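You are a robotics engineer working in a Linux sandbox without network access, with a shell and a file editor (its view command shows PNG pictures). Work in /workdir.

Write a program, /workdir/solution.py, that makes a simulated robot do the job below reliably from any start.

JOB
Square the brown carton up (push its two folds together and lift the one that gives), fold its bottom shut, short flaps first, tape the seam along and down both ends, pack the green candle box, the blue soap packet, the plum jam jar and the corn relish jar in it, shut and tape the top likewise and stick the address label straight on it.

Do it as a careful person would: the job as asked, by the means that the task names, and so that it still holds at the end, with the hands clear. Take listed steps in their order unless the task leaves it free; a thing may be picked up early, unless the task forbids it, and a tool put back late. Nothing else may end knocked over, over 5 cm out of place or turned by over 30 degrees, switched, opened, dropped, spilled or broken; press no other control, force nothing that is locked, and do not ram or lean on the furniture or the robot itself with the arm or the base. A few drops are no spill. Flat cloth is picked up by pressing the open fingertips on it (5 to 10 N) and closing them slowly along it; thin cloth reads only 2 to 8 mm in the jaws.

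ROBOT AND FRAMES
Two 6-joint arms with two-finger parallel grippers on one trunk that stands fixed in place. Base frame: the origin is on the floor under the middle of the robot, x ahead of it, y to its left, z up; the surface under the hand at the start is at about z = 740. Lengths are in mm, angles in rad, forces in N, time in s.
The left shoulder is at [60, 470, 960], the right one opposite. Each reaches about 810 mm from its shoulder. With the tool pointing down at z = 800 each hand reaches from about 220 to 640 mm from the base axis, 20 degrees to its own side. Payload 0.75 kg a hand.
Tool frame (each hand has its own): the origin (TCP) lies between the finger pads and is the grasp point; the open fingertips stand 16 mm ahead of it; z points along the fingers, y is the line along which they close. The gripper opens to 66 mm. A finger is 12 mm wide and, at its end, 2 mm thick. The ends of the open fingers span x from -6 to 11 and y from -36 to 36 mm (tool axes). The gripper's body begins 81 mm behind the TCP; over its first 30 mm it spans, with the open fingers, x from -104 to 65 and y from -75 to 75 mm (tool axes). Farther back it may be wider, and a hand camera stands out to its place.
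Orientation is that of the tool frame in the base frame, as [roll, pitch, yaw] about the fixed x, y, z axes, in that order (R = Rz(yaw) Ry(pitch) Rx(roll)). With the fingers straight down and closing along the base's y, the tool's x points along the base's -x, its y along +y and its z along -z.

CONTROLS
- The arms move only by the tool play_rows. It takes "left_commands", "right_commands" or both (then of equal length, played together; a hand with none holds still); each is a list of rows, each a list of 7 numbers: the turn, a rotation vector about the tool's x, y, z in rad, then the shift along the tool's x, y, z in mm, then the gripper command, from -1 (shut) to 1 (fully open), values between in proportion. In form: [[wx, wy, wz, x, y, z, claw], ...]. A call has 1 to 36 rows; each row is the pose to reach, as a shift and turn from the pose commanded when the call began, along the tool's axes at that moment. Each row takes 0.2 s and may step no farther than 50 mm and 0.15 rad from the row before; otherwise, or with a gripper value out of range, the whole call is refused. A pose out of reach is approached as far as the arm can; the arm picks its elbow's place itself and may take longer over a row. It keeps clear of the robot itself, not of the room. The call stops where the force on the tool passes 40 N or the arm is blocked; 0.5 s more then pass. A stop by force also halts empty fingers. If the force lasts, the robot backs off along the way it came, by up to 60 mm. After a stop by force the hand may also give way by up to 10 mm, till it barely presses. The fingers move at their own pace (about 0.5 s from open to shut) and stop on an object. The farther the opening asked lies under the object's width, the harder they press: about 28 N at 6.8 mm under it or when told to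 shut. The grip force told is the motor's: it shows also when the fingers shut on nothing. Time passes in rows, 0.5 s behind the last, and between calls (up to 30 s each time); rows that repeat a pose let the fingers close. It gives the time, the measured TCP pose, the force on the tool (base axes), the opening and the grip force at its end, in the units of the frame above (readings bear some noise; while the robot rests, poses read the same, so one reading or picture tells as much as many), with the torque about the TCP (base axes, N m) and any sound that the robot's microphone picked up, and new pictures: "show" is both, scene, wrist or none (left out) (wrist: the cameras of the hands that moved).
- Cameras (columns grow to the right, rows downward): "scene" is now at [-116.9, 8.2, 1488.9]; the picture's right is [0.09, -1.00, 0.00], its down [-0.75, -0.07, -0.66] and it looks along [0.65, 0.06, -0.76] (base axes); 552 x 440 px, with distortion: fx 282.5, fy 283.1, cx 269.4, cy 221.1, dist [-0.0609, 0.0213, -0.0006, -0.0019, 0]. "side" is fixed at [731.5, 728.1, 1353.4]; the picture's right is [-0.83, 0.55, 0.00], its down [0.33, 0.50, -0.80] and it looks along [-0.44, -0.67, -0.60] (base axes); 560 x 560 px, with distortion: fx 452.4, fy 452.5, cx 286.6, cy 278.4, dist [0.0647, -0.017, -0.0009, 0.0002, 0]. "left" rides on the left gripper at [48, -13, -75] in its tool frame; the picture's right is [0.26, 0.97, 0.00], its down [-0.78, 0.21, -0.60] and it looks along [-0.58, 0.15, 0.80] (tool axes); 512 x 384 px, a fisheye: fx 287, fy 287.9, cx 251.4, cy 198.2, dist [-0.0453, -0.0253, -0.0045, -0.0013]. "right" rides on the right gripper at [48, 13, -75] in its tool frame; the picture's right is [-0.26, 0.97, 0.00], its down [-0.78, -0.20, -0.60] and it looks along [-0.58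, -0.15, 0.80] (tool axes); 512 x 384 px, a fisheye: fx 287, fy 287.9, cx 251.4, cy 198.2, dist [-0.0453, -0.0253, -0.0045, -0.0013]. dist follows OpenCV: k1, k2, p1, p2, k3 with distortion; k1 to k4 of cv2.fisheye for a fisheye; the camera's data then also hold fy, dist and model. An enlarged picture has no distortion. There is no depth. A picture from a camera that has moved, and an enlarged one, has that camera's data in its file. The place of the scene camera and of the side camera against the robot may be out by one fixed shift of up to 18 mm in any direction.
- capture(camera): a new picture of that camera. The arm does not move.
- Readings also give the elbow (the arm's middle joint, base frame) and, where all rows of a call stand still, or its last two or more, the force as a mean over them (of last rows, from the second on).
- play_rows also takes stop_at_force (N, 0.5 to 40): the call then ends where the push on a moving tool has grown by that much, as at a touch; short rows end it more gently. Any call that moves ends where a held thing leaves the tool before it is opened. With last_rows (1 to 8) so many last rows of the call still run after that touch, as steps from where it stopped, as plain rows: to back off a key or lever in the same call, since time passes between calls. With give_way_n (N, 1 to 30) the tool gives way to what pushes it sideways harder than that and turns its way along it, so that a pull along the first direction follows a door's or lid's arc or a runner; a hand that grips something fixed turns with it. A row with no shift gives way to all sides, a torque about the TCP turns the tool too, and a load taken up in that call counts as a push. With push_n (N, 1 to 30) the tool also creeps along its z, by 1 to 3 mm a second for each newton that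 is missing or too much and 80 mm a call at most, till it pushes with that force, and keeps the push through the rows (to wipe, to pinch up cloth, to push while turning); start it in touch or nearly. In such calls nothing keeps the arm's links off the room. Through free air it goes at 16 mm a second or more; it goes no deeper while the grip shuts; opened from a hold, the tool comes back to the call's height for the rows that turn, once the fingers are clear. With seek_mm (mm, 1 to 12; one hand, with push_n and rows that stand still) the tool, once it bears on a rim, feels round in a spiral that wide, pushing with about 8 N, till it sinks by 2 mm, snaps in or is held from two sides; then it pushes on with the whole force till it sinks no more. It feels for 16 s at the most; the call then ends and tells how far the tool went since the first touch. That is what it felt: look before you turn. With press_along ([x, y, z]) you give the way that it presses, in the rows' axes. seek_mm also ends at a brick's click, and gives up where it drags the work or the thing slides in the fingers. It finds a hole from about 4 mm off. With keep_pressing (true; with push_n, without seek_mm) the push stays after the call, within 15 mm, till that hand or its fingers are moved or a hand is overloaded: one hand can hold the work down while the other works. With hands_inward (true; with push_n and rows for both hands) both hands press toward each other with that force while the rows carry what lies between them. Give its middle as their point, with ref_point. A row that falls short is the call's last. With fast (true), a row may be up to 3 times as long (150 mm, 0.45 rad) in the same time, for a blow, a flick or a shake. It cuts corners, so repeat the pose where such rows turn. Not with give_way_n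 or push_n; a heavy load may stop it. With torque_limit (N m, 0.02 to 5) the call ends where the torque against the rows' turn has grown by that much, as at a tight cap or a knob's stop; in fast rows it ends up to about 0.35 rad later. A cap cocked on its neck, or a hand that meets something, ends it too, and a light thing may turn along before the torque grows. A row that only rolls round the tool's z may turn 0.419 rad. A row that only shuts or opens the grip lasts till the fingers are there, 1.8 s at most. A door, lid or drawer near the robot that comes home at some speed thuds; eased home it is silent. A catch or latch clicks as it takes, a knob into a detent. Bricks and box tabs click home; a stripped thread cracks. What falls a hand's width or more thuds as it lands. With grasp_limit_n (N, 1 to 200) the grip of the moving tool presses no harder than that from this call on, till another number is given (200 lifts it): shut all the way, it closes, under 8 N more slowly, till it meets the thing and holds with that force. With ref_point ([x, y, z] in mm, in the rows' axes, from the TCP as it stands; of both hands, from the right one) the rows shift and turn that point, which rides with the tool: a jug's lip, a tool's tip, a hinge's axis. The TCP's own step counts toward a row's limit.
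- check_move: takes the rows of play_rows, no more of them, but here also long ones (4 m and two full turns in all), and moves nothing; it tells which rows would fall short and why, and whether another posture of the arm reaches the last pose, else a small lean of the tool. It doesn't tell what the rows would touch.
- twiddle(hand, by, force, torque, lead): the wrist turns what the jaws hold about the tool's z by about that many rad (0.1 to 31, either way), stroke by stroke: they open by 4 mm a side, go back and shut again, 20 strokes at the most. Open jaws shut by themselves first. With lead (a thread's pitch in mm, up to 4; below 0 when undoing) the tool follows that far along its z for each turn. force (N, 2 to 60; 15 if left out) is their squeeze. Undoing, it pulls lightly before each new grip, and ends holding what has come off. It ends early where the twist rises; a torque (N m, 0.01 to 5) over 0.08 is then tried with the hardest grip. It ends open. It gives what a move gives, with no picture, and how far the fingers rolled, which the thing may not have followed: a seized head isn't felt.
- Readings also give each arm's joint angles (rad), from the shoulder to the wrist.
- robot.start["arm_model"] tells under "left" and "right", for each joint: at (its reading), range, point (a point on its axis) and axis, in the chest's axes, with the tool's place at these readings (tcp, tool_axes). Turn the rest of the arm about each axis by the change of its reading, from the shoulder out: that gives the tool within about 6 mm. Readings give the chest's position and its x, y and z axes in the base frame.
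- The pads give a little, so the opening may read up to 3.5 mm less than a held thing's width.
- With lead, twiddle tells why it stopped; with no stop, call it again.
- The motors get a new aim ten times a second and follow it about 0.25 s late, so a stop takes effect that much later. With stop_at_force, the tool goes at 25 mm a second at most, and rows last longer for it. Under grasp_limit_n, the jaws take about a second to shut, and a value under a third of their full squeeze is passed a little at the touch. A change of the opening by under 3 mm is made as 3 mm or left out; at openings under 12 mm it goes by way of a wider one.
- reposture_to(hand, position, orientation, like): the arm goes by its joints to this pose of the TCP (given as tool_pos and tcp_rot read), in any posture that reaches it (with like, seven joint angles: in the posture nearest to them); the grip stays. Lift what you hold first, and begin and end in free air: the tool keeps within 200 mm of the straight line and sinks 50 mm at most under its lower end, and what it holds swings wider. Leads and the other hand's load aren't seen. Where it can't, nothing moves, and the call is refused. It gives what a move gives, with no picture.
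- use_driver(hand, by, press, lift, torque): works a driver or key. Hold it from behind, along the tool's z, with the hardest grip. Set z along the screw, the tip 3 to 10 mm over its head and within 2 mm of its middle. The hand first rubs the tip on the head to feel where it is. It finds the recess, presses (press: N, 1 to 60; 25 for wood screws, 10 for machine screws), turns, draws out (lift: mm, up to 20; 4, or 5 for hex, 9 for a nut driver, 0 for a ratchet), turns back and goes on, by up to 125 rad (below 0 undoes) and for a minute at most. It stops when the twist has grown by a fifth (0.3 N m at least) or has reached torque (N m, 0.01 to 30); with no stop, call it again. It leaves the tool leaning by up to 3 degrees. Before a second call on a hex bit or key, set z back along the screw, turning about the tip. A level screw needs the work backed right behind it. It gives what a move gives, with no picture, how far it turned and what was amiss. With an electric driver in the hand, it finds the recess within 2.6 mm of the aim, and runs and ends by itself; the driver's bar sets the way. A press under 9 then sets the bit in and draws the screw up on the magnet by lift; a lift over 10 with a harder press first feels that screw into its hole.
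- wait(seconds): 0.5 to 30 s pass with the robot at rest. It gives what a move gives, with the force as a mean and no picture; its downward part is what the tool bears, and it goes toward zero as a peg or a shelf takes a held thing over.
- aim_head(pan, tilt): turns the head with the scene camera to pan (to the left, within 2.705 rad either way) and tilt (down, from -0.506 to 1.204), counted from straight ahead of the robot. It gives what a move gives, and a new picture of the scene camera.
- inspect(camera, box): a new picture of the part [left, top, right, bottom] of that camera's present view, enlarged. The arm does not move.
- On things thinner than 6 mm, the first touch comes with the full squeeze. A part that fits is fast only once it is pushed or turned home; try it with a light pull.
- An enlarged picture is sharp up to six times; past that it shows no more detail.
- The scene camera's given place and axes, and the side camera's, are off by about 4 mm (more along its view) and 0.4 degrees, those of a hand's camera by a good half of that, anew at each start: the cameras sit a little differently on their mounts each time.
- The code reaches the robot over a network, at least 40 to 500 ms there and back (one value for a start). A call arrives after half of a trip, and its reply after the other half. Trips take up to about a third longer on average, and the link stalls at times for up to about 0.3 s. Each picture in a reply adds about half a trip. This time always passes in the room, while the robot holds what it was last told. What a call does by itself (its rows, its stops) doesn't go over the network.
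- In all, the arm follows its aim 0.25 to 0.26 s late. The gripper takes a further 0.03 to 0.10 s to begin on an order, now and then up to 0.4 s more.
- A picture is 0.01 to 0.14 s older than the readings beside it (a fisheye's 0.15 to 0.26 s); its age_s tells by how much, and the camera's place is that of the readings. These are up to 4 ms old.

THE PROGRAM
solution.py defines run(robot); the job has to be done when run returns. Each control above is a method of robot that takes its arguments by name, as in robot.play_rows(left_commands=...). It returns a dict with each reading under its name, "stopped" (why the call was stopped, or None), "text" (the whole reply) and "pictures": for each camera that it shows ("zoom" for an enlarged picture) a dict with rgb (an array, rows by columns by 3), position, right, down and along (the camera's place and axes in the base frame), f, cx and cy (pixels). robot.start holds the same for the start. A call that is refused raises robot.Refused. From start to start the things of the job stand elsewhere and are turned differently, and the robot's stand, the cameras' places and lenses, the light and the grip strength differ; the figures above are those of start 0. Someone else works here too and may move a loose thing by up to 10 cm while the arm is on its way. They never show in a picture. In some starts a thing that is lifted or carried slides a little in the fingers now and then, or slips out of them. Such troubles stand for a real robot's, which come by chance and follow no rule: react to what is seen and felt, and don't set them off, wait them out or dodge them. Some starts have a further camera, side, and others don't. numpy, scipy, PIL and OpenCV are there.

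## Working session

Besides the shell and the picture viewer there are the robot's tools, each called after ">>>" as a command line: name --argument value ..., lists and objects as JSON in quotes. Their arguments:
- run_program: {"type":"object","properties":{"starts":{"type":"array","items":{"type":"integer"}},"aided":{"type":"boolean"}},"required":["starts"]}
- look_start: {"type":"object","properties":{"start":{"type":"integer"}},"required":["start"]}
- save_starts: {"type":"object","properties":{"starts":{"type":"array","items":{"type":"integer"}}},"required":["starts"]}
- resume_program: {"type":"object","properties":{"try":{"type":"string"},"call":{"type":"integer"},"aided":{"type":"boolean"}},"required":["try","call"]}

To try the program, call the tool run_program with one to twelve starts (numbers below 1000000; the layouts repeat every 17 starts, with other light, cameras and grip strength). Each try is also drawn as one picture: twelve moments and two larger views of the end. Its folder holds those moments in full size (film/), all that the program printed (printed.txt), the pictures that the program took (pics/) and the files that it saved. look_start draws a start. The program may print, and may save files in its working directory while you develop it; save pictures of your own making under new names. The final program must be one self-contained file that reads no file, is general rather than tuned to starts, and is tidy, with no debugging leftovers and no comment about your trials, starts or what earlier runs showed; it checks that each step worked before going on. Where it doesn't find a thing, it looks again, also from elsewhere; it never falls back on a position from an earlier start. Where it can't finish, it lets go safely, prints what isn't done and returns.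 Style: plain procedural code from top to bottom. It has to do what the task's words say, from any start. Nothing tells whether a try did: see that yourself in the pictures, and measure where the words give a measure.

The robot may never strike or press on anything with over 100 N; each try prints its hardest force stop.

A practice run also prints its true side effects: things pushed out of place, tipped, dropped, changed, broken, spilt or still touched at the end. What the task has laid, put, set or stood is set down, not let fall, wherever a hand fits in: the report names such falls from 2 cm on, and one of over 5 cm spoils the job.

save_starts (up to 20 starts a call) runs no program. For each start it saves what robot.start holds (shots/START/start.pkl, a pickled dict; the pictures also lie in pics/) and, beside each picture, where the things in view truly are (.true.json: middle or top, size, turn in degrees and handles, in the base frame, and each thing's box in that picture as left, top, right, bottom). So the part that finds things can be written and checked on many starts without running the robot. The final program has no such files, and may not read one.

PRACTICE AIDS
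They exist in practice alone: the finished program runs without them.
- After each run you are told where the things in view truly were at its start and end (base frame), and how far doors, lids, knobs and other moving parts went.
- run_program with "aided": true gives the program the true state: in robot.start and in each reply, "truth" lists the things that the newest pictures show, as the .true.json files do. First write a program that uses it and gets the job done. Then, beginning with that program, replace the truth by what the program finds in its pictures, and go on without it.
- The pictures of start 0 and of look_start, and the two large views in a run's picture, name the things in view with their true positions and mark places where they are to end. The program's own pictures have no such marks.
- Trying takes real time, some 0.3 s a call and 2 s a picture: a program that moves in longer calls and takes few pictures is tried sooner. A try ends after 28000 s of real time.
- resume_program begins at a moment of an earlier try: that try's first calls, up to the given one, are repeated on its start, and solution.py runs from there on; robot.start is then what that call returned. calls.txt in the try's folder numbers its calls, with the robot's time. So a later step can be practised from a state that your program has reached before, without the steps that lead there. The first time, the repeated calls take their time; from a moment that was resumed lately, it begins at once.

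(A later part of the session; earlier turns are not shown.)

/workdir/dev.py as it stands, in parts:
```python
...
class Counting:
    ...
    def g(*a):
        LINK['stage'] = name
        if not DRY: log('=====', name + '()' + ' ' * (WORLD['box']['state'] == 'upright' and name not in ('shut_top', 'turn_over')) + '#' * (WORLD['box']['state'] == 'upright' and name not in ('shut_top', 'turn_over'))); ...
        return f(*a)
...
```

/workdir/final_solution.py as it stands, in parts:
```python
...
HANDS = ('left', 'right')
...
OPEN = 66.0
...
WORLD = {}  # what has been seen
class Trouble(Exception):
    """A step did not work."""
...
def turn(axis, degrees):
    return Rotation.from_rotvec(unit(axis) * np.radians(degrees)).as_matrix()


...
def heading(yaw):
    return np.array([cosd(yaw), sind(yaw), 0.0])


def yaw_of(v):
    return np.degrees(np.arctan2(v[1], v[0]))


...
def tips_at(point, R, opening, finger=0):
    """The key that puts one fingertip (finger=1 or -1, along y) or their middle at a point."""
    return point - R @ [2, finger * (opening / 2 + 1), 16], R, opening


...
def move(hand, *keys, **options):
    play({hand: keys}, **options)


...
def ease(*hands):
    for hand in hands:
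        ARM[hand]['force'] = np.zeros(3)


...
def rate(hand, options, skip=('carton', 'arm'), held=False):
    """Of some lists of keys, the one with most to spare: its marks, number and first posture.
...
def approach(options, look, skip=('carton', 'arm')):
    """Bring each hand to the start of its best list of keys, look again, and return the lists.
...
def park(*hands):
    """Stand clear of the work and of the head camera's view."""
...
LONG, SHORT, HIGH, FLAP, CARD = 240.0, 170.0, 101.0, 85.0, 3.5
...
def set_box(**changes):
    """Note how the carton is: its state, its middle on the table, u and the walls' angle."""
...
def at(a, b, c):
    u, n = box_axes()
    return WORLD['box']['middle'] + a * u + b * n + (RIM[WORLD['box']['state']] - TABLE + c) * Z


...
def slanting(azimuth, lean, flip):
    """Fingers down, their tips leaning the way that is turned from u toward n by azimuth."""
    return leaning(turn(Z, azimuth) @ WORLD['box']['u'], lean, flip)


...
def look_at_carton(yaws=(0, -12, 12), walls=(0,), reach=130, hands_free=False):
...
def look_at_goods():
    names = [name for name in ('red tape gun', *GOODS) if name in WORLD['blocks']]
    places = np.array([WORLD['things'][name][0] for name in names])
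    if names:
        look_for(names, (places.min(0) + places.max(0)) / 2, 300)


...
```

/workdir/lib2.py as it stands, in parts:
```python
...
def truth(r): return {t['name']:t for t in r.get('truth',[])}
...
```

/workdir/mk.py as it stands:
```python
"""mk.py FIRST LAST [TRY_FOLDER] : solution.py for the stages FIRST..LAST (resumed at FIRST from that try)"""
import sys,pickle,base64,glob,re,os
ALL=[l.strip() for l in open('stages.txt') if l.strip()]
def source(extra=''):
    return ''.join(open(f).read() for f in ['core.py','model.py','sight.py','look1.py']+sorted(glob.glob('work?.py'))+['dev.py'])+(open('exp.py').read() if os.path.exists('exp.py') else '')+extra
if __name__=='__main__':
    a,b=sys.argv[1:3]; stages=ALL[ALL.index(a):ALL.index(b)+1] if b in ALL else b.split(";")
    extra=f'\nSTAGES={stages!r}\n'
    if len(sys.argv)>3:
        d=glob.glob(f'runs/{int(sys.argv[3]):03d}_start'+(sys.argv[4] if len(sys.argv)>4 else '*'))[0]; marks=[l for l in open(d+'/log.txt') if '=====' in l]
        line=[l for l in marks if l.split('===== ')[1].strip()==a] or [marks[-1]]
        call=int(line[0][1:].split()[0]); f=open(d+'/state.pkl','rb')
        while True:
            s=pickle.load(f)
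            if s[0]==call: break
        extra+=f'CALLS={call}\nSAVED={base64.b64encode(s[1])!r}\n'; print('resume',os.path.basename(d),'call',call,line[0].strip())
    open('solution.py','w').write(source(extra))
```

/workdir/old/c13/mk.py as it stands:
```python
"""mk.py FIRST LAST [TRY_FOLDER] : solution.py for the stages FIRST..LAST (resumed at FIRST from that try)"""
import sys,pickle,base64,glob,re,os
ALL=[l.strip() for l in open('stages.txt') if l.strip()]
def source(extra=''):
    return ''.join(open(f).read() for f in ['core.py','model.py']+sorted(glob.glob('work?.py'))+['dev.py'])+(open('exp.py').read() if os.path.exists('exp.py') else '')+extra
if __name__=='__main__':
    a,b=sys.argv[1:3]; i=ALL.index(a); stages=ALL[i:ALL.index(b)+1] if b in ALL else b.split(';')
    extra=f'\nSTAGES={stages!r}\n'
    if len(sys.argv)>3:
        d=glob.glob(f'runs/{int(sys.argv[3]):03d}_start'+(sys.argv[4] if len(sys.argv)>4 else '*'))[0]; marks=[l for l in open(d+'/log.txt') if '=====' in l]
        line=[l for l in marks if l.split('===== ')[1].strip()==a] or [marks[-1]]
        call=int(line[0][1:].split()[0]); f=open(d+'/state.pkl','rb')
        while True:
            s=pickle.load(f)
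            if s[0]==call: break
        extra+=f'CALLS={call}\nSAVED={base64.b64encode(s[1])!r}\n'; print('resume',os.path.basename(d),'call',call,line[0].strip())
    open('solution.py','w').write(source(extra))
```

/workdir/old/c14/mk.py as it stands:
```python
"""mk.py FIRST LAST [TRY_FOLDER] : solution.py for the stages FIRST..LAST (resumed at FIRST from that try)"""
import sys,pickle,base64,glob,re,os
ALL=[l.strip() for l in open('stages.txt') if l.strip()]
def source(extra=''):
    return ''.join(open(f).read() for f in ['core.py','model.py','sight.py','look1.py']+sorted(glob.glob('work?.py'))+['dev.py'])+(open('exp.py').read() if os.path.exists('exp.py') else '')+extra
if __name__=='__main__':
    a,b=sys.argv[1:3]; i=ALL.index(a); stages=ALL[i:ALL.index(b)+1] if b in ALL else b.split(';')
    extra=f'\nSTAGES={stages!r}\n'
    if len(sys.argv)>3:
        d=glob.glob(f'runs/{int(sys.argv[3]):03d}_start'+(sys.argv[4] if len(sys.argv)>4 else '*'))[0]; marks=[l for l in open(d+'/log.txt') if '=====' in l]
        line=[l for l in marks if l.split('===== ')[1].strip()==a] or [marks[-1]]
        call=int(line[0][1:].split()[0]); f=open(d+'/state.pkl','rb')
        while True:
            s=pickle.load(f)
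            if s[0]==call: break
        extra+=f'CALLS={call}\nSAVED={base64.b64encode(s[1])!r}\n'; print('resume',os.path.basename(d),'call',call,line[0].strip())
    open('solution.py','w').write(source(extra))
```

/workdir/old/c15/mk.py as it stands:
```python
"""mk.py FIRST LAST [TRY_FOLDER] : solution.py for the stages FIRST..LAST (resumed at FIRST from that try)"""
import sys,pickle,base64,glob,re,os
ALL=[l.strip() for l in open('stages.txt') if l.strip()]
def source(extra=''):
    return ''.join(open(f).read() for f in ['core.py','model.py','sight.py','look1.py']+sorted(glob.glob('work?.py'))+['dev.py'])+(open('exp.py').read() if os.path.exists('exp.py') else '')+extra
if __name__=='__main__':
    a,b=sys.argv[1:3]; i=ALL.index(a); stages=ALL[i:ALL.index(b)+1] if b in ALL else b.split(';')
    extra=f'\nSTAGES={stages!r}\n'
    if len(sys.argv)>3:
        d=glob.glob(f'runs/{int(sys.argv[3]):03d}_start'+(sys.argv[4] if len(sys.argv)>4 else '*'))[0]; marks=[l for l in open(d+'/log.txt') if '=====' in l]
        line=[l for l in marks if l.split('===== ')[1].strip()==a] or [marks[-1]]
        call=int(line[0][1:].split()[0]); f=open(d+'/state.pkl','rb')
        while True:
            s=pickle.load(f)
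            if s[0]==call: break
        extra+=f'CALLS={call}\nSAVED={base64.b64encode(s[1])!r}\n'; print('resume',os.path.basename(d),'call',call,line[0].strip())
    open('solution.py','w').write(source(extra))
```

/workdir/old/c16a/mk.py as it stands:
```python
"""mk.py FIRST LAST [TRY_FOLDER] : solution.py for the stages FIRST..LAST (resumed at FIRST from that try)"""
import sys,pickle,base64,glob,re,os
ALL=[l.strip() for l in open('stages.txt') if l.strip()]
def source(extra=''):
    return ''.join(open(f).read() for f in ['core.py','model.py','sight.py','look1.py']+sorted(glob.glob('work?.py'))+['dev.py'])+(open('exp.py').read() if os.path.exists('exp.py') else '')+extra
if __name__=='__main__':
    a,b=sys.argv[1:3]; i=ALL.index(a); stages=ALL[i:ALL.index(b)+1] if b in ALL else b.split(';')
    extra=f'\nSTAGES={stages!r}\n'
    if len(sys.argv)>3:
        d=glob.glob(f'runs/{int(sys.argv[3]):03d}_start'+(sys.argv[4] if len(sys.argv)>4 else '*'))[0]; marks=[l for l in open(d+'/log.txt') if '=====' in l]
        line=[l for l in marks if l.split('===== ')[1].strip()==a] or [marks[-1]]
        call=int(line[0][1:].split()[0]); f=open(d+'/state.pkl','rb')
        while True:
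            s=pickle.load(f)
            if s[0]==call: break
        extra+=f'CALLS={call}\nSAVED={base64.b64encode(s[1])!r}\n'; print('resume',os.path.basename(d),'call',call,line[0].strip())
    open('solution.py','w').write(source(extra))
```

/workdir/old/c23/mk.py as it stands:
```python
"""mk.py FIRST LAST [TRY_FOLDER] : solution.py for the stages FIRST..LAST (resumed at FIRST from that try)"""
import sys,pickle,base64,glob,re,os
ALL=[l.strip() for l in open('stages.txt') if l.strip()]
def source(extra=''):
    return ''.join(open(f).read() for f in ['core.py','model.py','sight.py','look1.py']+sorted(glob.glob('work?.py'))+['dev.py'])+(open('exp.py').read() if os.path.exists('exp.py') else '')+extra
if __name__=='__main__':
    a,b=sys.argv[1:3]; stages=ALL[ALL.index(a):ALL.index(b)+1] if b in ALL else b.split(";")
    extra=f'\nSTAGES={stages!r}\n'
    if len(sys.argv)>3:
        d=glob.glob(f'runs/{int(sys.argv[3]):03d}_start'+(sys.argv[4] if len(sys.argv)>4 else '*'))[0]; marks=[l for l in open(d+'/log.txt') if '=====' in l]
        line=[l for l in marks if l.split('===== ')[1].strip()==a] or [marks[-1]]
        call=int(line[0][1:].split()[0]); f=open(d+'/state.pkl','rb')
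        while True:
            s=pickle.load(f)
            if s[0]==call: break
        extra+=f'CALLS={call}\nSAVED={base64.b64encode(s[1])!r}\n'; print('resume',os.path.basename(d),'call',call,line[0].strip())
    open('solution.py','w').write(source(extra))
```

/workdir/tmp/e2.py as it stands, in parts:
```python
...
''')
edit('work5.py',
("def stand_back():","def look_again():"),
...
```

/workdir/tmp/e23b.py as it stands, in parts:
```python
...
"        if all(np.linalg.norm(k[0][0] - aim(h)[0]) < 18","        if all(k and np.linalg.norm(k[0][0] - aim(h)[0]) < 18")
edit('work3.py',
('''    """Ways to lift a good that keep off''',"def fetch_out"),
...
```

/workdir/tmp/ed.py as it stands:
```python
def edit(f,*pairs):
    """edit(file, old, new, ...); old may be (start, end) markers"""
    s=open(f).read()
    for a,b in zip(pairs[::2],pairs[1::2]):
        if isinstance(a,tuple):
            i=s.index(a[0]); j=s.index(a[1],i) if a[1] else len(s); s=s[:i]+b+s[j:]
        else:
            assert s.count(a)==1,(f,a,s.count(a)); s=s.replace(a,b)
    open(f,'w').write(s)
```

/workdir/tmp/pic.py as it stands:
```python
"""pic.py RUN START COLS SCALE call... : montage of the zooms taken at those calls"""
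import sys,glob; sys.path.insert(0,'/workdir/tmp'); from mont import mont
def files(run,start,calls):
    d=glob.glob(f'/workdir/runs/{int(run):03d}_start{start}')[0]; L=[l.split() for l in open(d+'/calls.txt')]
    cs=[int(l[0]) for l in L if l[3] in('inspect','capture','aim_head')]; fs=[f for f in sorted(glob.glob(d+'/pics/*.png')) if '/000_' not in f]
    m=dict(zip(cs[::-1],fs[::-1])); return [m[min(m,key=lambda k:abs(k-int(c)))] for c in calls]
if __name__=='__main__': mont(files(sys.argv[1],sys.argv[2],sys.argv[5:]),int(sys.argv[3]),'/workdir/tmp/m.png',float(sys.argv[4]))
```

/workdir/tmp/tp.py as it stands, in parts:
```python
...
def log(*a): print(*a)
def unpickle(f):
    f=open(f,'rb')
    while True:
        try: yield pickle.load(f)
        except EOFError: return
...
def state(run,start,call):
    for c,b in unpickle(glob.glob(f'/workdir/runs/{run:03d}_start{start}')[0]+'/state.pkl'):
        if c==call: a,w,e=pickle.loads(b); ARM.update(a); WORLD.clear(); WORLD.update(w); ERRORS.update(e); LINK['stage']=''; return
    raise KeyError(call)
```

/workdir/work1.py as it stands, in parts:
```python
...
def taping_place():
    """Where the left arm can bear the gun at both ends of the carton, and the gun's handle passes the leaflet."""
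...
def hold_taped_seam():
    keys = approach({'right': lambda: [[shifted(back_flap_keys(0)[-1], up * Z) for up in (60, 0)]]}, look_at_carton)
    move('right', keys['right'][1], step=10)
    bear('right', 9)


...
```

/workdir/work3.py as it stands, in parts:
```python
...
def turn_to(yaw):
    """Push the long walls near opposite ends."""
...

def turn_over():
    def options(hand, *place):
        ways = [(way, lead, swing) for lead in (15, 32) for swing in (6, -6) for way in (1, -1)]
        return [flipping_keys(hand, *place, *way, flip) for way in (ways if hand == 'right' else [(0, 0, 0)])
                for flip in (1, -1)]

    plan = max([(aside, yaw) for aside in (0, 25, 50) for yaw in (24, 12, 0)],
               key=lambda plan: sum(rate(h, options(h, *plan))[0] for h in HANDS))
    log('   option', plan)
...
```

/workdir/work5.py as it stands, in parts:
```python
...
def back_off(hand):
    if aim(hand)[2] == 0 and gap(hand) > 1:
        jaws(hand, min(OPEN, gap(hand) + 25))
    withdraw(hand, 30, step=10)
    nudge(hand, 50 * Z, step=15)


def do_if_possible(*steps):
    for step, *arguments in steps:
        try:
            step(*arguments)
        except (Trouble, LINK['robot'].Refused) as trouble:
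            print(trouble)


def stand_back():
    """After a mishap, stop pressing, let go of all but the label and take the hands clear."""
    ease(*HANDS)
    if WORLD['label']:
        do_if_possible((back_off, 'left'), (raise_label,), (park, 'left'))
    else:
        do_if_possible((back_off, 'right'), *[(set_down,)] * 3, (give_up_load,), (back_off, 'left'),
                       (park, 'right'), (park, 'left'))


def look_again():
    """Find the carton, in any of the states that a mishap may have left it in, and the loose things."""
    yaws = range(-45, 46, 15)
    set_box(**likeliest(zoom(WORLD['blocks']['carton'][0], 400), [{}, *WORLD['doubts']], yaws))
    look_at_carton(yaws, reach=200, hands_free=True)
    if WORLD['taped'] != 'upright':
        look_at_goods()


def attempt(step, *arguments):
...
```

```bash
cd /workdir && export OMP_NUM_THREADS=1; python3 - <<'E'
exec(open('tmp/ed.py').read())
edit('work3.py',
"def turn_over():", '''def push_into_place():
    """Two fingertips on the middle of a wall push the shut carton back to where it is taped."""
    def keys(azimuth, half, lean, flip):
        inward = turn(Z, azimuth) @ WORLD['box']['u']
        way = (middle - WORLD['box']['middle']) @ inward
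        return [tips_at(at(0, 0, c) + (d - half - 6) * inward, slanting(azimuth, lean, flip), OPEN)
                for d, c in ((-45, 20), (-15, -28), (way, -28), (way - 45, 20))]

    middle, yaw = taping_place()
    if abs(yaw_of(WORLD['box']['u']) - yaw) > 5:
        turn_to(yaw)
        park(*HANDS)
    for hand, azimuth, half in (('left', 180, LONG / 2), ('right', 0, LONG / 2),
                                ('left', -90, SHORT / 2), ('right', 90, SHORT / 2)):
        if (middle - WORLD['box']['middle']) @ turn(Z, azimuth) @ WORLD['box']['u'] > 18:
            way = approach({hand: lambda: [keys(azimuth, half, lean, flip) for lean in (50, 35, 20) for flip in (1, -1)]},
                           look_at_carton)[hand]
            move(hand, *way[1:], step=7)
            park(hand)
            look_at_carton()


def turn_over():''')
edit('work5.py',
'''    """After a mishap, stop pressing, let go of all but the label and take the hands clear."""
''', '''    """After a mishap, put the load back, stop pressing, let go of all but the label and take the hands clear."""
    do_if_possible((set_down,))
''',
"*[(set_down,)] * 3, (give_up_load,)", "(set_down,), (set_down,), (give_up_load,)",
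'''                look_again()
''', '''                look_again()
                if WORLD['box']['state'] != 'lying' and min(WORLD['box']['folds']) > 30 and not WORLD['label']:
                    do_if_possible((push_into_place,))
''',
'''        look_at_goods()
        hold_taped_seam()''', '''        look_at_goods()
        push_into_place()
        hold_taped_seam()''')
E
cat > tmp/pt.py <<'E'
exec(open('/workdir/tmp/tp.py').read())
state(118,133,240)
DRY=True
for st in ('standing','upright'):
  for m in ((431,49),(400,30),(440,0),(330,-20),(350,60),(400,-40)):
    for yaw in (35,47):
        set_box(middle=np.array(m,float),u=heading(yaw),state=st,folds=[50,92,50,92]); middle=WORLD['station']; s=f'{st} {m} {yaw}'
        def keys(azimuth, half, lean, flip):
            inward = turn(Z, azimuth) @ WORLD['box']['u']
            way = (middle - WORLD['box']['middle']) @ inward
            return [tips_at(at(0, 0, c) + (d - half - 6) * inward, slanting(azimuth, lean, flip), OPEN)
                for d, c in ((-45, 20), (-15, -28), (way, -28), (way - 45, 20))]
        for hand, azimuth, half in (('left', 180, LONG / 2), ('right', 0, LONG / 2),('left', -90, SHORT / 2), ('right', 90, SHORT / 2)):
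            if (middle - WORLD['box']['middle']) @ turn(Z, azimuth) @ WORLD['box']['u'] > 18:
                r=rate(hand,[keys(azimuth, half, lean, flip) for lean in (50, 35, 20) for flip in (1, -1)]); s+=f' | {hand} {azimuth}: {r[0]:.0f} opt {r[1]}'
        print(s)
E
grep '=====' runs/118_start133/log.txt | tail -6; python3 tmp/pt.py 2>&1 | tail -30
```

```text
[223 421.4] ===== put_gun_back()
[241 463.6] ===== fold_long_flaps()
[251 478.7] ===== fold_long_flaps()
[261 493.9] ===== fold_long_flaps()
[271 508.9] ===== fold_long_flaps()
[281 524.0] ===== fold_long_flaps()
Traceback (most recent call last):
  File "/workdir/tmp/pt.py", line 2, in <module>
    state(118,133,240)
    ~~~~~^^^^^^^^^^^^^
  File "<string>", line 30, in state
KeyError: 240
```

```bash
cd /workdir && export OMP_NUM_THREADS=1; sed -i 's/118,133,240/118,133,241/' tmp/pt.py; python3 tmp/pt.py 2>&1 | tail -30
```

```text
standing (431, 49) 35 | left 180: -1000 opt None
standing (431, 49) 47 | left 180: -1000 opt None | right 90: -1000 opt None
standing (400, 30) 35 | left 180: -1000 opt None
standing (400, 30) 47 | left 180: 34 opt 4
standing (440, 0) 35 | left 180: -1000 opt None | right 90: -1000 opt None
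standing (440, 0) 47 | left 180: -1000 opt None | right 90: -1000 opt None
standing (330, -20) 35 | right 0: 34 opt 5
standing (330, -20) 47 | right 0: 34 opt 5
standing (350, 60) 35 | left 180: 34 opt 4 | left -90: 34 opt 5
standing (350, 60) 47 | left 180: 34 opt 0 | left -90: 34 opt 5
standing (400, -40) 35 | right 90: 34 opt 0
standing (400, -40) 47 | right 90: 34 opt 4
upright (431, 49) 35 | left 180: -1000 opt None
upright (431, 49) 47 | left 180: 31 opt 5 | right 90: -1000 opt None
upright (400, 30) 35 | left 180: -1000 opt None
upright (400, 30) 47 | left 180: 34 opt 4
upright (440, 0) 35 | left 180: -1000 opt None | right 90: 32 opt 4
upright (440, 0) 47 | left 180: -1000 opt None | right 90: -1000 opt None
upright (330, -20) 35 | right 0: 1 opt 5
upright (330, -20) 47 | right 0: 9 opt 5
upright (350, 60) 35 | left 180: 34 opt 4 | left -90: 34 opt 5
upright (350, 60) 47 | left 180: 34 opt 2 | left -90: 34 opt 5
upright (400, -40) 35 | right 90: 34 opt 0
upright (400, -40) 47 | right 90: 34 opt 4
```

```bash
cd /workdir && export OMP_NUM_THREADS=1; python3 - <<'E'
exec(open('tmp/ed.py').read())
edit('work3.py',
("def push_into_place():", "def turn_over():"), '''def pushing_keys(azimuth, way, swing, lean, flip):
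    inward, half = turn(Z, azimuth) @ WORLD['box']['u'], (SHORT if azimuth % 180 else LONG) / 2
    return [tips_at(at(0, 0, c) + (on - half - 9) * inward, slanting(azimuth + swing, lean, flip), 0)
            for on, c in ((-25, 25), (-14, -22), (way, -22), (way - 25, 25))]


def push_into_place():
    """Push the shut carton back to where it is taped, by the middle of one wall at a time."""
    middle, yaw = taping_place()
    for hand, azimuth in (('left', 180), ('right', 0), ('left', -90), ('right', 90)):
        way = (middle - WORLD['box']['middle']) @ turn(Z, azimuth) @ WORLD['box']['u']
        if way > 18:
            keys = approach({hand: lambda: [pushing_keys(azimuth, way, swing, lean, flip) for swing in (0, -25, 35, 65)
                                            for lean in (50, 35, 20) for flip in (1, -1)]}, look_at_carton)[hand]
            move(hand, *keys[1:], step=7)
            park(hand)
            look_at_carton()
    if abs(yaw_of(WORLD['box']['u']) - yaw) > 5:
        turn_to(yaw)
        park(*HANDS)


''')
E
cat > tmp/pt.py <<'E'
exec(open('/workdir/tmp/tp.py').read())
state(118,133,241)
DRY=True
for st in ('standing','upright'):
  for m in ((431,49),(400,30),(440,0),(330,-20),(350,60),(400,-40),(470,80)):
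    for yaw in (35,47):
        set_box(middle=np.array(m,float),u=heading(yaw),state=st,folds=[50,92,50,92]); middle=WORLD['station']; s=f'{st} {m} {yaw}'
        for hand, azimuth, half in (('left', 180, LONG / 2), ('right', 0, LONG / 2),('left', -90, SHORT / 2), ('right', 90, SHORT / 2)):
            way=(middle - WORLD['box']['middle']) @ turn(Z, azimuth) @ WORLD['box']['u']
            if way > 18:
                o=[(swing,lean,flip) for swing in (0, -25, 35, 65) for lean in (50, 35, 20) for flip in (1, -1)]
                r=rate(hand,[pushing_keys(azimuth, way, *x) for x in o]); s+=f' | {hand} {azimuth}: {r[0]:.0f} {o[r[1]] if r[1] is not None else None}'
                if r[1] is not None: set_box(middle=WORLD['box']['middle']+way*turn(Z, azimuth) @ WORLD['box']['u'])
        print(s)
E
python3 tmp/pt.py 2>&1 | tail -30
```

```text
standing (431, 49) 35 | left 180: 33 (35, 50, 1)
standing (431, 49) 47 | left 180: 33 (35, 50, 1) | right 90: 34 (0, 20, 1)
standing (400, 30) 35 | left 180: 33 (35, 50, 1)
standing (400, 30) 47 | left 180: 34 (0, 20, 1)
standing (440, 0) 35 | left 180: 32 (65, 50, -1) | right 90: 34 (0, 50, 1)
standing (440, 0) 47 | left 180: 33 (35, 50, 1) | right 90: 34 (-25, 50, 1)
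standing (330, -20) 35 | right 0: 34 (0, 20, -1)
standing (330, -20) 47 | right 0: 34 (0, 20, -1)
standing (350, 60) 35 | left 180: 34 (0, 20, 1) | left -90: 34 (0, 20, -1)
standing (350, 60) 47 | left 180: 34 (0, 50, 1) | left -90: 34 (0, 20, -1)
standing (400, -40) 35 | right 90: 34 (0, 50, 1)
standing (400, -40) 47 | right 90: 34 (0, 20, 1)
standing (470, 80) 35 | left 180: 32 (65, 50, 1)
standing (470, 80) 47 | left 180: 33 (35, 50, 1) | right 90: 34 (0, 20, 1)
upright (431, 49) 35 | left 180: 32 (65, 50, -1)
upright (431, 49) 47 | left 180: 33 (0, 20, -1) | right 90: 34 (0, 20, 1)
upright (400, 30) 35 | left 180: 33 (35, 35, 1)
upright (400, 30) 47 | left 180: 34 (0, 20, 1)
upright (440, 0) 35 | left 180: 32 (65, 50, -1) | right 90: 34 (0, 50, 1)
upright (440, 0) 47 | left 180: 33 (35, 50, -1) | right 90: 34 (0, 20, 1)
upright (330, -20) 35 | right 0: 24 (65, 35, -1)
upright (330, -20) 47 | right 0: 33 (35, 20, -1)
upright (350, 60) 35 | left 180: 34 (0, 35, 1) | left -90: 34 (0, 20, -1)
upright (350, 60) 47 | left 180: 34 (0, 35, 1) | left -90: 34 (0, 20, -1)
upright (400, -40) 35 | right 90: 34 (0, 50, 1)
upright (400, -40) 47 | right 90: 34 (0, 20, 1)
upright (470, 80) 35 | left 180: 32 (65, 50, -1)
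upright (470, 80) 47 | left 180: 33 (35, 35, 1) | right 90: 34 (0, 20, 1)
```

```bash
cd /workdir && export OMP_NUM_THREADS=1; cat > exp.py <<'E'

_roll = roll
_done = []
def roll(*places, step=8):
    heard = _roll(*places, step=step)
    p = places[-1]
    tag = 'near' if p[0] == -127 and p[2] == -12 else 'along' if 30 < p[0] < 36 and p[1] == 8 else 'far' if p[0] == 118 and p[3] == 0 else None
    key = tag, WORLD['box']['state']
    if tag and _done.count(key) < 1 + (tag == 'near'):
        _done.append(key)
        if _done.count(key) == 2:
            ease('right'); back_off('right')
        raise Trouble('made-up fault ' + tag)
    return heard
E
python3 mk.py survey check_gun2
```

```text
(no output)
```

>>> run_program --starts '[134,131,140,133]' --aided true

```text
start 134: the program ran to its end; ended at 2444 s after 1161 calls; force stops 0; side effects: none; picture: runs/119_start134/film.png
truly, at the start (base frame, mm): brown carton middle [345.0, 48.0, 742.0], turned -75.0 degrees; green candle box middle [300.0, 455.0, 760.0], turned -8.0 degrees; brown carton inside top [302.0, 36.0, 828.0], turned -75.0 degrees; blue soap packet middle [450.0, 298.0, 755.0], turned -113.0 degrees; plum jam jar middle [313.0, 335.0, 773.0], turned -75.0 degrees; corn relish jar middle [274.0, 252.0, 773.0], turned -113.0 degrees; address label middle [401.0, -343.0, 815.0], turned -126.0 degrees; red tape gun middle [586.0, 379.0, 769.0], turned -81.0 degrees; brown carton left bottom flap middle [249.0, 58.0, 749.0], turned to 0.0 degrees (shut 90.0, open 0.0); brown carton front bottom flap middle [254.0, 23.0, 742.0], turned to 0.0 degrees (shut 90.0, open 0.0); brown carton left wall middle [336.0, 81.0, 749.0], turned to 2.0 degrees (shut 90.0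, open 0.0); brown carton back bottom flap middle [299.0, -141.0, 752.0], turned to 0.0 degrees (shut 90.0, open 0.0); brown carton back wall middle [389.0, -116.0, 752.0], turned to 178.0 degrees (shut 90.0, open 0.0); brown carton left top flap middle [422.0, 105.0, 749.0], turned to 0.0 degrees (shut 90.0, open 0.0); brown carton front top flap middle [435.0, 72.0, 742.0], turned to 0.0 degrees (shut 90.0, open 0.0); brown carton back top flap middle [480.0, -92.0, 752.0], turned to 0.0 degrees (shut 90.0, open 0.0)
truly, at the end (base frame, mm): brown carton middle [318.0, 95.0, 792.0], turned 37.0 degrees; green candle box middle [426.0, 5.0, 767.0], turned -139.0 degrees; brown carton inside top [370.0, 26.0, 748.0], turned 37.0 degrees; blue soap packet middle [431.0, -3.0, 802.0], turned -146.0 degrees; plum jam jar middle [416.0, 86.0, 781.0], turned -97.0 degrees; corn relish jar middle [360.0, 42.0, 777.0], turned -105.0 degrees; address label middle [401.0, -343.0, 815.0], turned -126.0 degrees; label feeder middle [421.0, -358.0, 777.0], turned -126.0 degrees
truly, parts that move: brown carton left bottom flap turns from 90 (shut) to 0 (open) degrees: 0 at the start, 0 to 172 on the way, 89.7 at the end; brown carton front bottom flap turns from 90 (shut) to 0 (open) degrees: 0 at the start, -1.3 to 90.5 on the way, 90 at the end; brown carton left wall turns from 90 (shut) to 0 (open) degrees: 2 at the start, 2 to 135 on the way, 88.9 at the end; brown carton back bottom flap turns from 90 (shut) to 0 (open) degrees: 0 at the start, -13.5 to 90.4 on the way, 90 at the end; brown carton back wall turns from 90 (shut) to 0 (open) degrees: 178 at the start, 45 to 178 on the way, 91.1 at the end; brown carton left top flap turns from 90 (shut) to 0 (open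) degrees: 0 at the start, 0 to 163.2 on the way, 89.9 at the end; brown carton front top flap turns from 90 (shut) to 0 (open) degrees: 0 at the start, -86.4 to 90.3 on the way, 90.2 at the end; brown carton back top flap turns from 90 (shut) to 0 (open) degrees: 0 at the start, -82.8 to 90.3 on the way, 90.2 at the end
seal: made-up fault near
seal: made-up fault near
seal: made-up fault along
seal: made-up fault far
seal: made-up fault near
seal: made-up fault near
seal: made-up fault along
the left hand fell short
seal: made-up fault far
the left hand fell short
seal: the left hand fell short
the left hand fell short
seal: the left hand fell short
TROUBLE in seal2 given up []

start 131: the program ran to its end; ended at 2202 s after 1208 calls; force stops 0; side effects: none; picture: runs/119_start131/film.png
truly, at the start (base frame, mm): brown carton middle [393.0, 115.0, 742.0], turned -89.0 degrees; green candle box middle [403.0, 466.0, 760.0], turned 85.0 degrees; brown carton inside top [349.0, 114.0, 828.0], turned -89.0 degrees; blue soap packet middle [370.0, 341.0, 755.0], turned 16.0 degrees; plum jam jar middle [307.0, 489.0, 773.0], turned -89.0 degrees; corn relish jar middle [279.0, 276.0, 773.0], turned -155.0 degrees; address label middle [428.0, -322.0, 815.0], turned -59.0 degrees; brown carton back bottom flap middle [303.0, -57.0, 752.0], turned to 0.0 degrees (shut 90.0, open 0.0); brown carton front bottom flap middle [299.0, 113.0, 742.0], turned to 0.0 degrees (shut 90.0, open 0.0); brown carton back wall middle [397.0, -55.0, 752.0], turned to 178.0 degrees (shut 90.0, open 0.0); brown carton left bottom flap middle [303.0, 148.0, 749.0], turned to 0.0 degrees (shut 90.0, open 0.0); brown carton left wall middle [393.0, 150.0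, 749.0], turned to 2.0 degrees (shut 90.0, open 0.0); brown carton back top flap middle [490.0, -53.0, 752.0], turned to 0.0 degrees (shut 90.0, open 0.0); brown carton front top flap middle [487.0, 117.0, 742.0], turned to 0.0 degrees (shut 90.0, open 0.0); brown carton left top flap middle [483.0, 152.0, 749.0], turned to 0.0 degrees (shut 90.0, open 0.0); red tape gun middle [551.0, 402.0, 769.0], turned -88.0 degrees
truly, at the end (base frame, mm): brown carton middle [328.0, 77.0, 792.0], turned 41.0 degrees; green candle box middle [451.0, 1.0, 767.0], turned -137.0 degrees; brown carton inside top [385.0, 12.0, 748.0], turned 41.0 degrees; blue soap packet middle [456.0, -6.0, 802.0], turned 41.0 degrees; plum jam jar middle [422.0, 73.0, 781.0], turned -137.0 degrees; corn relish jar middle [370.0, 29.0, 777.0], turned -114.0 degrees; address label middle [413.0, -19.0, 845.0], turned -48.0 degrees; label feeder middle [450.0, -308.0, 777.0], turned -59.0 degrees; red tape gun middle [548.0, 405.0, 769.0], turned -87.0 degrees
truly, parts that move: brown carton back bottom flap turns from 90 (shut) to 0 (open) degrees: 0 at the start, -12.1 to 90.3 on the way, 90 at the end; brown carton front bottom flap turns from 90 (shut) to 0 (open) degrees: 0 at the start, -0.2 to 90.5 on the way, 90 at the end; brown carton back wall turns from 90 (shut) to 0 (open) degrees: 178 at the start, 45 to 178 on the way, 90.9 at the end; brown carton left bottom flap turns from 90 (shut) to 0 (open) degrees: 0 at the start, 0 to 172 on the way, 89.7 at the end; brown carton left wall turns from 90 (shut) to 0 (open) degrees: 2 at the start, 2 to 135 on the way, 89.1 at the end; brown carton back top flap turns from 90 (shut) to 0 (open) degrees: 0 at the start, -78.3 to 90.3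 on the way, 90.2 at the end; brown carton front top flap turns from 90 (shut) to 0 (open) degrees: 0 at the start, -86.8 to 90.3 on the way, 90.1 at the end; brown carton left top flap turns from 90 (shut) to 0 (open) degrees: 0 at the start, 0 to 161.2 on the way, 90 at the end
seal: made-up fault near
seal: made-up fault near
seal: made-up fault along
seal: made-up fault far
seal: made-up fault near
seal: made-up fault near
seal: made-up fault along
seal: made-up fault far
done 2201.1

start 140: the program ran to its end; ended at 2275 s after 1228 calls; force stops 0; side effects: none; picture: runs/119_start140/film.png
truly, at the start (base frame, mm): brown carton middle [339.0, 39.0, 742.0], turned -77.0 degrees; green candle box middle [309.0, 364.0, 760.0], turned -99.0 degrees; brown carton inside top [296.0, 29.0, 828.0], turned -77.0 degrees; blue soap packet middle [314.0, 245.0, 755.0], turned 4.0 degrees; plum jam jar middle [228.0, 348.0, 773.0], turned 45.0 degrees; corn relish jar middle [223.0, 235.0, 773.0], turned -61.0 degrees; address label middle [408.0, -361.0, 815.0], turned -88.0 degrees; brown carton back wall middle [378.0, -127.0, 752.0], turned to 178.0 degrees (shut 90.0, open 0.0); brown carton back bottom flap middle [286.0, -148.0, 752.0], turned to 0.0 degrees (shut 90.0, open 0.0); brown carton back top flap middle [469.0, -105.0, 752.0], turned to 0.0 degrees (shut 90.0, open 0.0); brown carton left wall middle [331.0, 73.0, 749.0], turned to 2.0 degrees (shut 90.0, open 0.0); brown carton front bottom flap middle [248.0, 17.0, 742.0], turned to 0.0 degrees (shut 90.0, open 0.0); brown carton front top flap middle [431.0, 60.0, 742.0], turned to 0.0 degrees (shut 90.0, open 0.0); brown carton left bottom flap middle [244.0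, 53.0, 749.0], turned to 0.0 degrees (shut 90.0, open 0.0); brown carton left top flap middle [419.0, 93.0, 749.0], turned to 0.0 degrees (shut 90.0, open 0.0); red tape gun middle [451.0, 422.0, 769.0], turned -97.0 degrees
truly, at the end (base frame, mm): brown carton middle [330.0, 73.0, 792.0], turned 45.0 degrees; green candle box middle [446.0, 2.0, 767.0], turned 39.0 degrees; brown carton inside top [391.0, 12.0, 748.0], turned 45.0 degrees; blue soap packet middle [454.0, -10.0, 802.0], turned 42.0 degrees; plum jam jar middle [425.0, 75.0, 781.0], turned -90.0 degrees; corn relish jar middle [377.0, 27.0, 777.0], turned -14.0 degrees; address label middle [424.0, -16.0, 845.0], turned -42.0 degrees; red tape gun middle [445.0, 425.0, 769.0], turned -97.0 degrees; label feeder middle [434.0, -360.0, 777.0], turned -88.0 degrees
truly, parts that move: brown carton back wall turns from 90 (shut) to 0 (open) degrees: 178 at the start, 45 to 178 on the way, 90.4 at the end; brown carton back bottom flap turns from 90 (shut) to 0 (open) degrees: 0 at the start, -12.2 to 90.4 on the way, 90 at the end; brown carton back top flap turns from 90 (shut) to 0 (open) degrees: 0 at the start, -82 to 90.3 on the way, 90.2 at the end; brown carton left wall turns from 90 (shut) to 0 (open) degrees: 2 at the start, 2 to 135 on the way, 89.6 at the end; brown carton front bottom flap turns from 90 (shut) to 0 (open) degrees: 0 at the start, -0.6 to 90.6 on the way, 90 at the end; brown carton front top flap turns from 90 (shut) to 0 (open) degrees: 0 at the start, -106.1 to 90.3 on the way, 90.1 at the end; brown carton left bottom flap turns from 90 (shut) to 0 (open) degrees: 0 at the start, 0 to 172 on the way, 89.7 at the end; brown carton left top flap turns from 90 (shut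) to 0 (open) degrees: 0 at the start, 0 to 161.3 on the way, 89.9 at the end
seal: made-up fault near
seal: made-up fault near
seal: made-up fault along
seal: made-up fault far
seal: made-up fault near
seal: made-up fault near
seal: made-up fault along
seal: made-up fault far
done 2274.2

start 133: the program ran to its end; ended at 2061 s after 1097 calls; force stops 0; side effects: none; picture: runs/119_start133/film.png
truly, at the start (base frame, mm): brown carton middle [348.0, -29.0, 742.0], turned -78.0 degrees; green candle box middle [390.0, 375.0, 760.0], turned 84.0 degrees; brown carton inside top [305.0, -39.0, 828.0], turned -78.0 degrees; blue soap packet middle [288.0, 239.0, 755.0], turned 179.0 degrees; plum jam jar middle [315.0, 392.0, 773.0], turned -75.0 degrees; corn relish jar middle [335.0, 171.0, 773.0], turned -80.0 degrees; address label middle [536.0, -420.0, 815.0], turned -112.0 degrees; brown carton left bottom flap middle [253.0, -15.0, 749.0], turned to 0.0 degrees (shut 90.0, open 0.0); brown carton front bottom flap middle [257.0, -50.0, 742.0], turned to 0.0 degrees (shut 90.0, open 0.0); brown carton left wall middle [341.0, 5.0, 749.0], turned to 2.0 degrees (shut 90.0, open 0.0); brown carton back bottom flap middle [293.0, -216.0, 752.0], turned to 0.0 degrees (shut 90.0, open 0.0); brown carton back wall middle [385.0, -195.0, 752.0], turned to 178.0 degrees (shut 90.0, open 0.0); red tape gun middle [574.0, 343.0, 769.0], turned -61.0 degrees; brown carton left top flap middle [428.0, 24.0, 749.0], turned to 0.0 degrees (shut 90.0, open 0.0); brown carton front top flap middle [440.0, -9.0, 742.0], turned to 0.0 degrees (shut 90.0, open 0.0); brown carton right bottom flap middle [305.0, -249.0, 745.0], turned to -0.0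 degrees (shut 90.0, open 0.0)
truly, at the end (base frame, mm): brown carton middle [323.0, 81.0, 792.0], turned 42.0 degrees; green candle box middle [448.0, 7.0, 767.0], turned 41.0 degrees; brown carton inside top [382.0, 17.0, 748.0], turned 42.0 degrees; blue soap packet middle [453.0, 3.0, 802.0], turned 43.0 degrees; plum jam jar middle [419.0, 80.0, 781.0], turned 177.0 degrees; corn relish jar middle [370.0, 36.0, 777.0], turned -36.0 degrees; address label middle [536.0, -420.0, 815.0], turned -112.0 degrees; label feeder middle [561.0, -430.0, 777.0], turned -112.0 degrees
truly, parts that move: brown carton left bottom flap turns from 90 (shut) to 0 (open) degrees: 0 at the start, 0 to 171 on the way, 89.8 at the end; brown carton front bottom flap turns from 90 (shut) to 0 (open) degrees: 0 at the start, -0.9 to 90.4 on the way, 90 at the end; brown carton left wall turns from 90 (shut) to 0 (open) degrees: 2 at the start, 2 to 135 on the way, 89.1 at the end; brown carton back bottom flap turns from 90 (shut) to 0 (open) degrees: 0 at the start, -12 to 90.4 on the way, 90 at the end; brown carton back wall turns from 90 (shut) to 0 (open) degrees: 178 at the start, 45 to 178 on the way, 90.9 at the end; brown carton left top flap turns from 90 (shut) to 0 (open) degrees: 0 at the start, 0 to 162.9 on the way, 88.3 at the end; brown carton front top flap turns from 90 (shut) to 0 (open) degrees: 0 at the start, -86.7 to 90.3 on the way, 53.4 at the end; brown carton right bottom flap turns from 90 (shut) to 0 (open) degrees: -0 at the start, -0 to 171.9 on the way, 89.7 at the end
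seal: made-up fault near
seal: made-up fault near
seal: made-up fault along
seal: stopped in row 13 (left hand): the held thing left the tool; the commanded pose is now the measured one
seal: made-up fault far
pack: stopped in row 5 (left hand): the held thing left the tool; the commanded pose is now the measured one
pack: stopped in row 6 (left hand): the held thing left the tool; the commanded pose is now the measured one
seal: made-up fault near
seal: made-up fault near
stopped in row 5 (left hand): the held thing left the tool; the commanded pose is now the measured one
seal: the left hand cannot get at its work
seal: the left hand cannot get at its work
seal: the left hand cannot get at its work
seal: the left hand cannot get at its work
TROUBLE in seal2 given up []
```

```bash
cd /workdir && export OMP_NUM_THREADS=1; grep -n -E "TROUBLE|out of reach" runs/119_start134/log.txt | tail -9 | cut -c1-230; echo; grep -E "TROUBLE|left the tool|saw tape|held \[" runs/119_start133/log.txt | tail -32 | cut -c1-210
```

```text
722:[1126 2333.2] !! ["left hand out of reach, approached as far as the arm can: row 1 (row 1: the arm would meet the robot's body; short by 13.0 mm and 0.017 rad)"]
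723:[1126 2334.2] TROUBLE the left hand fell short seal:2488 push_into_place:2008 turn_to:1985 play:272
728:[1136 2360.8] !! ["left hand out of reach, approached as far as the arm can: row 19 (row 19: the arm would meet the robot's body; short by 15.0 mm and 0.035 rad)"]
731:[1139 2372.8] !! ["left hand out of reach, approached as far as the arm can: row 1 (row 1: the arm would meet the robot's body; short by 20.0 mm and 0.052 rad)"]
738:[1149 2407.2] !! ["left hand out of reach, approached as far as the arm can: row 6 (row 6: the arm can't take that pose from this posture; short by 9.0 mm and 0.052 rad)"]
739:[1150 2409.3] !! ["left hand out of reach, approached as far as the arm can: row 15 (row 15: the arm would meet the robot's body; short by 7.0 mm and 0.017 rad)"]
742:[1153 2420.5] !! ["left hand out of reach, approached as far as the arm can: row 1 (row 1: the arm would meet the robot's body; short by 15.0 mm and 0.017 rad)"]
743:[1153 2422.0] TROUBLE the left hand fell short seal:2488 push_into_place:2008 turn_to:1983 approach:539 play:272
744:[1159 2442.8] TROUBLE given up

[624 1178.5]    held [ 9. -0.  1. -4. -4. -0.] m 0.71 roller [-111.   10.   23.] err c [ 1.  4. -2.] h [ 2.  2. -2.]
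[650 1218.9]    held [ 7.  2.  4.  1. -6.  1.] m 0.63 roller [165. -11.  20.] err c [ 3.  4. -1.] h [ 3.  7. -1.]
[656 1223.8]    held [ 6.  3.  5.  1. -6.  1.] m 0.64 roller [156.  -2.   5.] err c [ 4.  4. -2.] h [ 4.  7. -2.]
[671 1257.4]    held [13. -1.  2.  1. -8. -0.] m 0.60 roller [334.  86.  18.] err c [-2.  6. -3.] h [ 1.  6. -4.]
[684 1294.3]    saw tape [574. 349. -60.] m 0.75
[772 1459.6] !! ['stopped in row 5 (left hand): the held thing left the tool; the commanded pose is now the measured one']
[772 1461.7] TROUBLE stopped in row 5 (left hand): the held thing left the tool; the commanded pose is now the measured one pack:2216 move:282 play:275
[781 1472.6]    saw tape [575. 349. -60.] m 0.75
[810 1520.2] !! ['stopped in row 6 (left hand): the held thing left the tool; the commanded pose is now the measured one']
[810 1522.6] TROUBLE stopped in row 6 (left hand): the held thing left the tool; the commanded pose is now the measured one pack:2216 move:282 play:275
[819 1534.5]    saw tape [575. 349. -60.] m 0.73
[906 1687.6]    saw tape [574. 348. -59.] m 0.87 err [1. 3. 1.]
[919 1713.1]    held [ 4. -0. -1. -3.  0.  0.] m 0.73 roller [-157.    8.  -15.] err c [ 2. -0. -5.] h [ 3. -0. -6.]
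[922 1715.2]    held [ 5.  0. -0. -3. -0.  0.] m 0.72 roller [-155.    1.  -11.] err c [ 3. -1. -8.] h [ 3. -2. -8.]
[930 1725.3] TROUBLE made-up fault near seal:2478 tape_seam:1940 g:2632 tape_near_end:1829 roll:2669
[935 1736.5]    held [ 9. -1. -3.  0. -5. -1.] m 0.62 roller [328.  76. 105.] err c [-1.  6. -4.] h [ 1.  7. -5.]
[950 1775.4]    saw tape [569. 348. -58.] m 0.73
[968 1813.5]    saw tape [568. 348. -56.] m 0.88 err [1. 4. 2.]
[980 1838.1]    held [ 3.  0.  3. -2. -0.  1.] m 0.80 roller [-154.    2.  -12.] err c [ 2. -0. -7.] h [ 3. -0. -7.]
[982 1839.3]    held [ 5.  1.  4. -2. -1.  1.] m 0.77 roller [-155.    4.  -13.] err c [ 2. -1. -9.] h [ 3. -1. -9.]
[991 1851.7] TROUBLE made-up fault near seal:2478 tape_seam:1940 g:2632 tape_near_end:1829 roll:2669
[995 1862.1]    held [ 6. -1.  2.  1. -5.  1.] m 0.60 roller [336.  78. 109.] err c [ 2.  6. -2.] h [-0.  7. -2.]
[996 1862.1] !! ['heard: thud', 'stopped in row 5 (left hand): the held thing left the tool; the commanded pose is now the measured one']
[1006 1886.1]    saw tape [ 663.  193. -285.] m 0.82
[1019 1913.1] TROUBLE the left hand cannot get at its work seal:2478 tape_seam:1939 g:2632 bring_gun:1802 g:2632 take_gun:1710 straighten_gun:1695 grip:1663 approach:533 choose:2573 choose:462
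[1028 1928.8]    saw tape [662. 193.  74.] m 0.77
[1042 1956.7] TROUBLE the left hand cannot get at its work seal:2478 tape_seam:1939 g:2632 bring_gun:1802 g:2632 take_gun:1710 straighten_gun:1695 grip:1663 approach:533 choose:2573 choose:462
[1051 1972.4]    saw tape [662. 193.  74.] m 0.76
[1066 2001.0] TROUBLE the left hand cannot get at its work seal:2478 tape_seam:1939 g:2632 bring_gun:1802 g:2632 take_gun:1710 straighten_gun:1695 grip:1663 approach:533 choose:2573 choose:462
[1075 2016.8]    saw tape [662. 193.  74.] m 0.77
[1089 2044.6] TROUBLE the left hand cannot get at its work seal:2478 tape_seam:1939 g:2632 bring_gun:1802 g:2632 take_gun:1710 straighten_gun:1695 grip:1663 approach:533 choose:2573 choose:462
[1095 2060.7] TROUBLE given up
```

```bash
cd /workdir && export OMP_NUM_THREADS=1; cat > tmp/gd.py <<'E'
exec(open('/workdir/tmp/tp.py').read())
import glob,sys
n=0
for d in sorted(glob.glob('runs/09[3-9]_start*')+glob.glob('runs/1*_start*')):
    try: L=open(d+'/log.txt').read().split('\n')
    except Exception: continue
    held=False
    for i,l in enumerate(L):
        if '===== take_gun' in l: held=True; n+=1
        if '===== ' in l and not any(k in l for k in ('gun()','tape_')): held=False
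        if held and ('left the tool' in l and '!!' in l or 'is not in the hand' in l):
            c=int(l[1:].split()[0]); st=[x for x in L[:i] if '=====' in x][-1].split('===== ')[1]
            try: T=[(t[0],g) for t in unpickle(d+'/truth.pkl') if t[0]>c for g in t[2] if g['name']=='red tape gun']
            except Exception: T=[]
            saw=[x for x in L[i:] if 'saw tape' in x]
            print(d[5:],c,st,l.split('!!')[-1][:50],T and {k:T[0][1][k] for k in ('centre','yaw','tilt')}, saw and saw[0][-45:])
print(n,'carries')
E
python3 tmp/gd.py | cut -c1-250; sed -n 722,742p runs/119_start134/log.txt | grep -E 'look|option' | cut -c1-150 | head; grep -B4 'TROUBLE the left hand fell' runs/119_start134/log.txt | cut -c1-170 | head -5
```

```text
093_start36 524 tape_far_end() #  ['stopped in row 3 (left hand): the held thing le {'centre': [687.0, 280.0, 897.0], 'yaw': -144.0, 'tilt': 73} 799.  326. -135.] m 0.29 err [112.  46.   9.]
093_start36 536 tape_far_end() #  ['stopped in row 3 (left hand): the held thing le [] 924.9]    saw tape [ 703.  289. -149.] m 0.76
093_start36 537 tape_far_end() #  ['stopped in row 1 (left hand): the held thing le [] 924.9]    saw tape [ 703.  289. -149.] m 0.76
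097_start80 474 tape_near_end() #  ['stopped in row 5 (left hand): the held thing le [] 4 1018.8]    saw tape [264.  82. -87.] m 0.00
102_start89 698 take_gun()  ['stopped in row 7 (left hand): the held thing le {'centre': [447.0, 433.0, 769.0], 'yaw': -98.0, 'tilt': 0}  [437. 432. -98.] m 0.70 err [-10.  -1.  -0.]
107_start212 471 take_gun() #  ['stopped in row 7 (left hand): the held thing le {'centre': [651.0, 313.0, 769.0], 'yaw': -97.0, 'tilt': 0} 84 974.2]    saw tape [651. 316. -97.] m 0.75
112_start122 492 take_gun() #  ['stopped in row 10 (left hand): the held thing l {'centre': [531.0, 327.0, 769.0], 'yaw': -81.0, 'tilt': 0} 2 1063.0]    saw tape [530. 324. -81.] m 0.71
112_start122 524 take_gun() #  ['stopped in row 8 (left hand): the held thing le {'centre': [519.0, 338.0, 769.0], 'yaw': -82.0, 'tilt': 0} ape [518. 336. -82.] m 0.73 err [-1. -2.  0.]
119_start133 436 take_gun()  ['stopped in row 13 (left hand): the held thing l {'centre': [611.0, 377.0, 769.0], 'yaw': -98.0, 'tilt': 0} 46 866.1]    saw tape [609. 381. -97.] m 0.74
283 carries
[1134 2355.0] look [376.  28.] yaw 37 wall 92 m 0.92 err [7. 3. 0. 3.] 
[1134 2355.0]    option: yaw 41
[1134 2355.0]    put_gun_back left option 3/4 margin 0.45 q4 0.87 elbow 2.17 {'stand': -23}
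[1136 2365.4]    put_gun_back right option 3/4 margin 0.02 q4 1.20 elbow 0.52 {}
[1138 2372.8] look [376.  28.] yaw 37 wall 92 m 0.93 err [4. 1. 0. 0.] btf=90 ftf=90 ltf=90 rtf=90
[1146 2401.7] look [376.  28.] yaw 37 wall 92 m 0.94 err [7. 3. 0. 3.] 
[1147 2401.7]    option: yaw 41
[1147 2401.7]    put_gun_back left option 3/4 margin 0.45 q4 0.87 elbow 2.17 {'stand': -23}
[1150 2413.1]    put_gun_back right option 3/4 margin 0.02 q4 1.20 elbow 0.52 {}
[1152 2420.5] look [376.  28.] yaw 37 wall 91 m 0.90 err [4. 1. 0. 0.] btf=90 ftf=90 ltf=90 rtf=90
[1119 2316.7] !! ["left hand out of reach, approached as far as the arm can: row 19 (row 19: the arm would meet the robot's body; short by 9.0 mm and 0.017 rad)"]
[1119 2321.3]    put_gun_back right option 3/4 margin 0.02 q4 1.20 elbow 0.52 {}
[1121 2328.7] look [376.  28.] yaw 37 wall 92 m 0.91 err [4. 1. 0. 0.] btf=90 ftf=90 ltf=90 rtf=90
[1126 2333.2] !! ["left hand out of reach, approached as far as the arm can: row 1 (row 1: the arm would meet the robot's body; short by 13.0 mm and 0.017 rad)"]
[1126 2334.2] TROUBLE the left hand fell short seal:2488 push_into_place:2008 turn_to:1985 play:272
```

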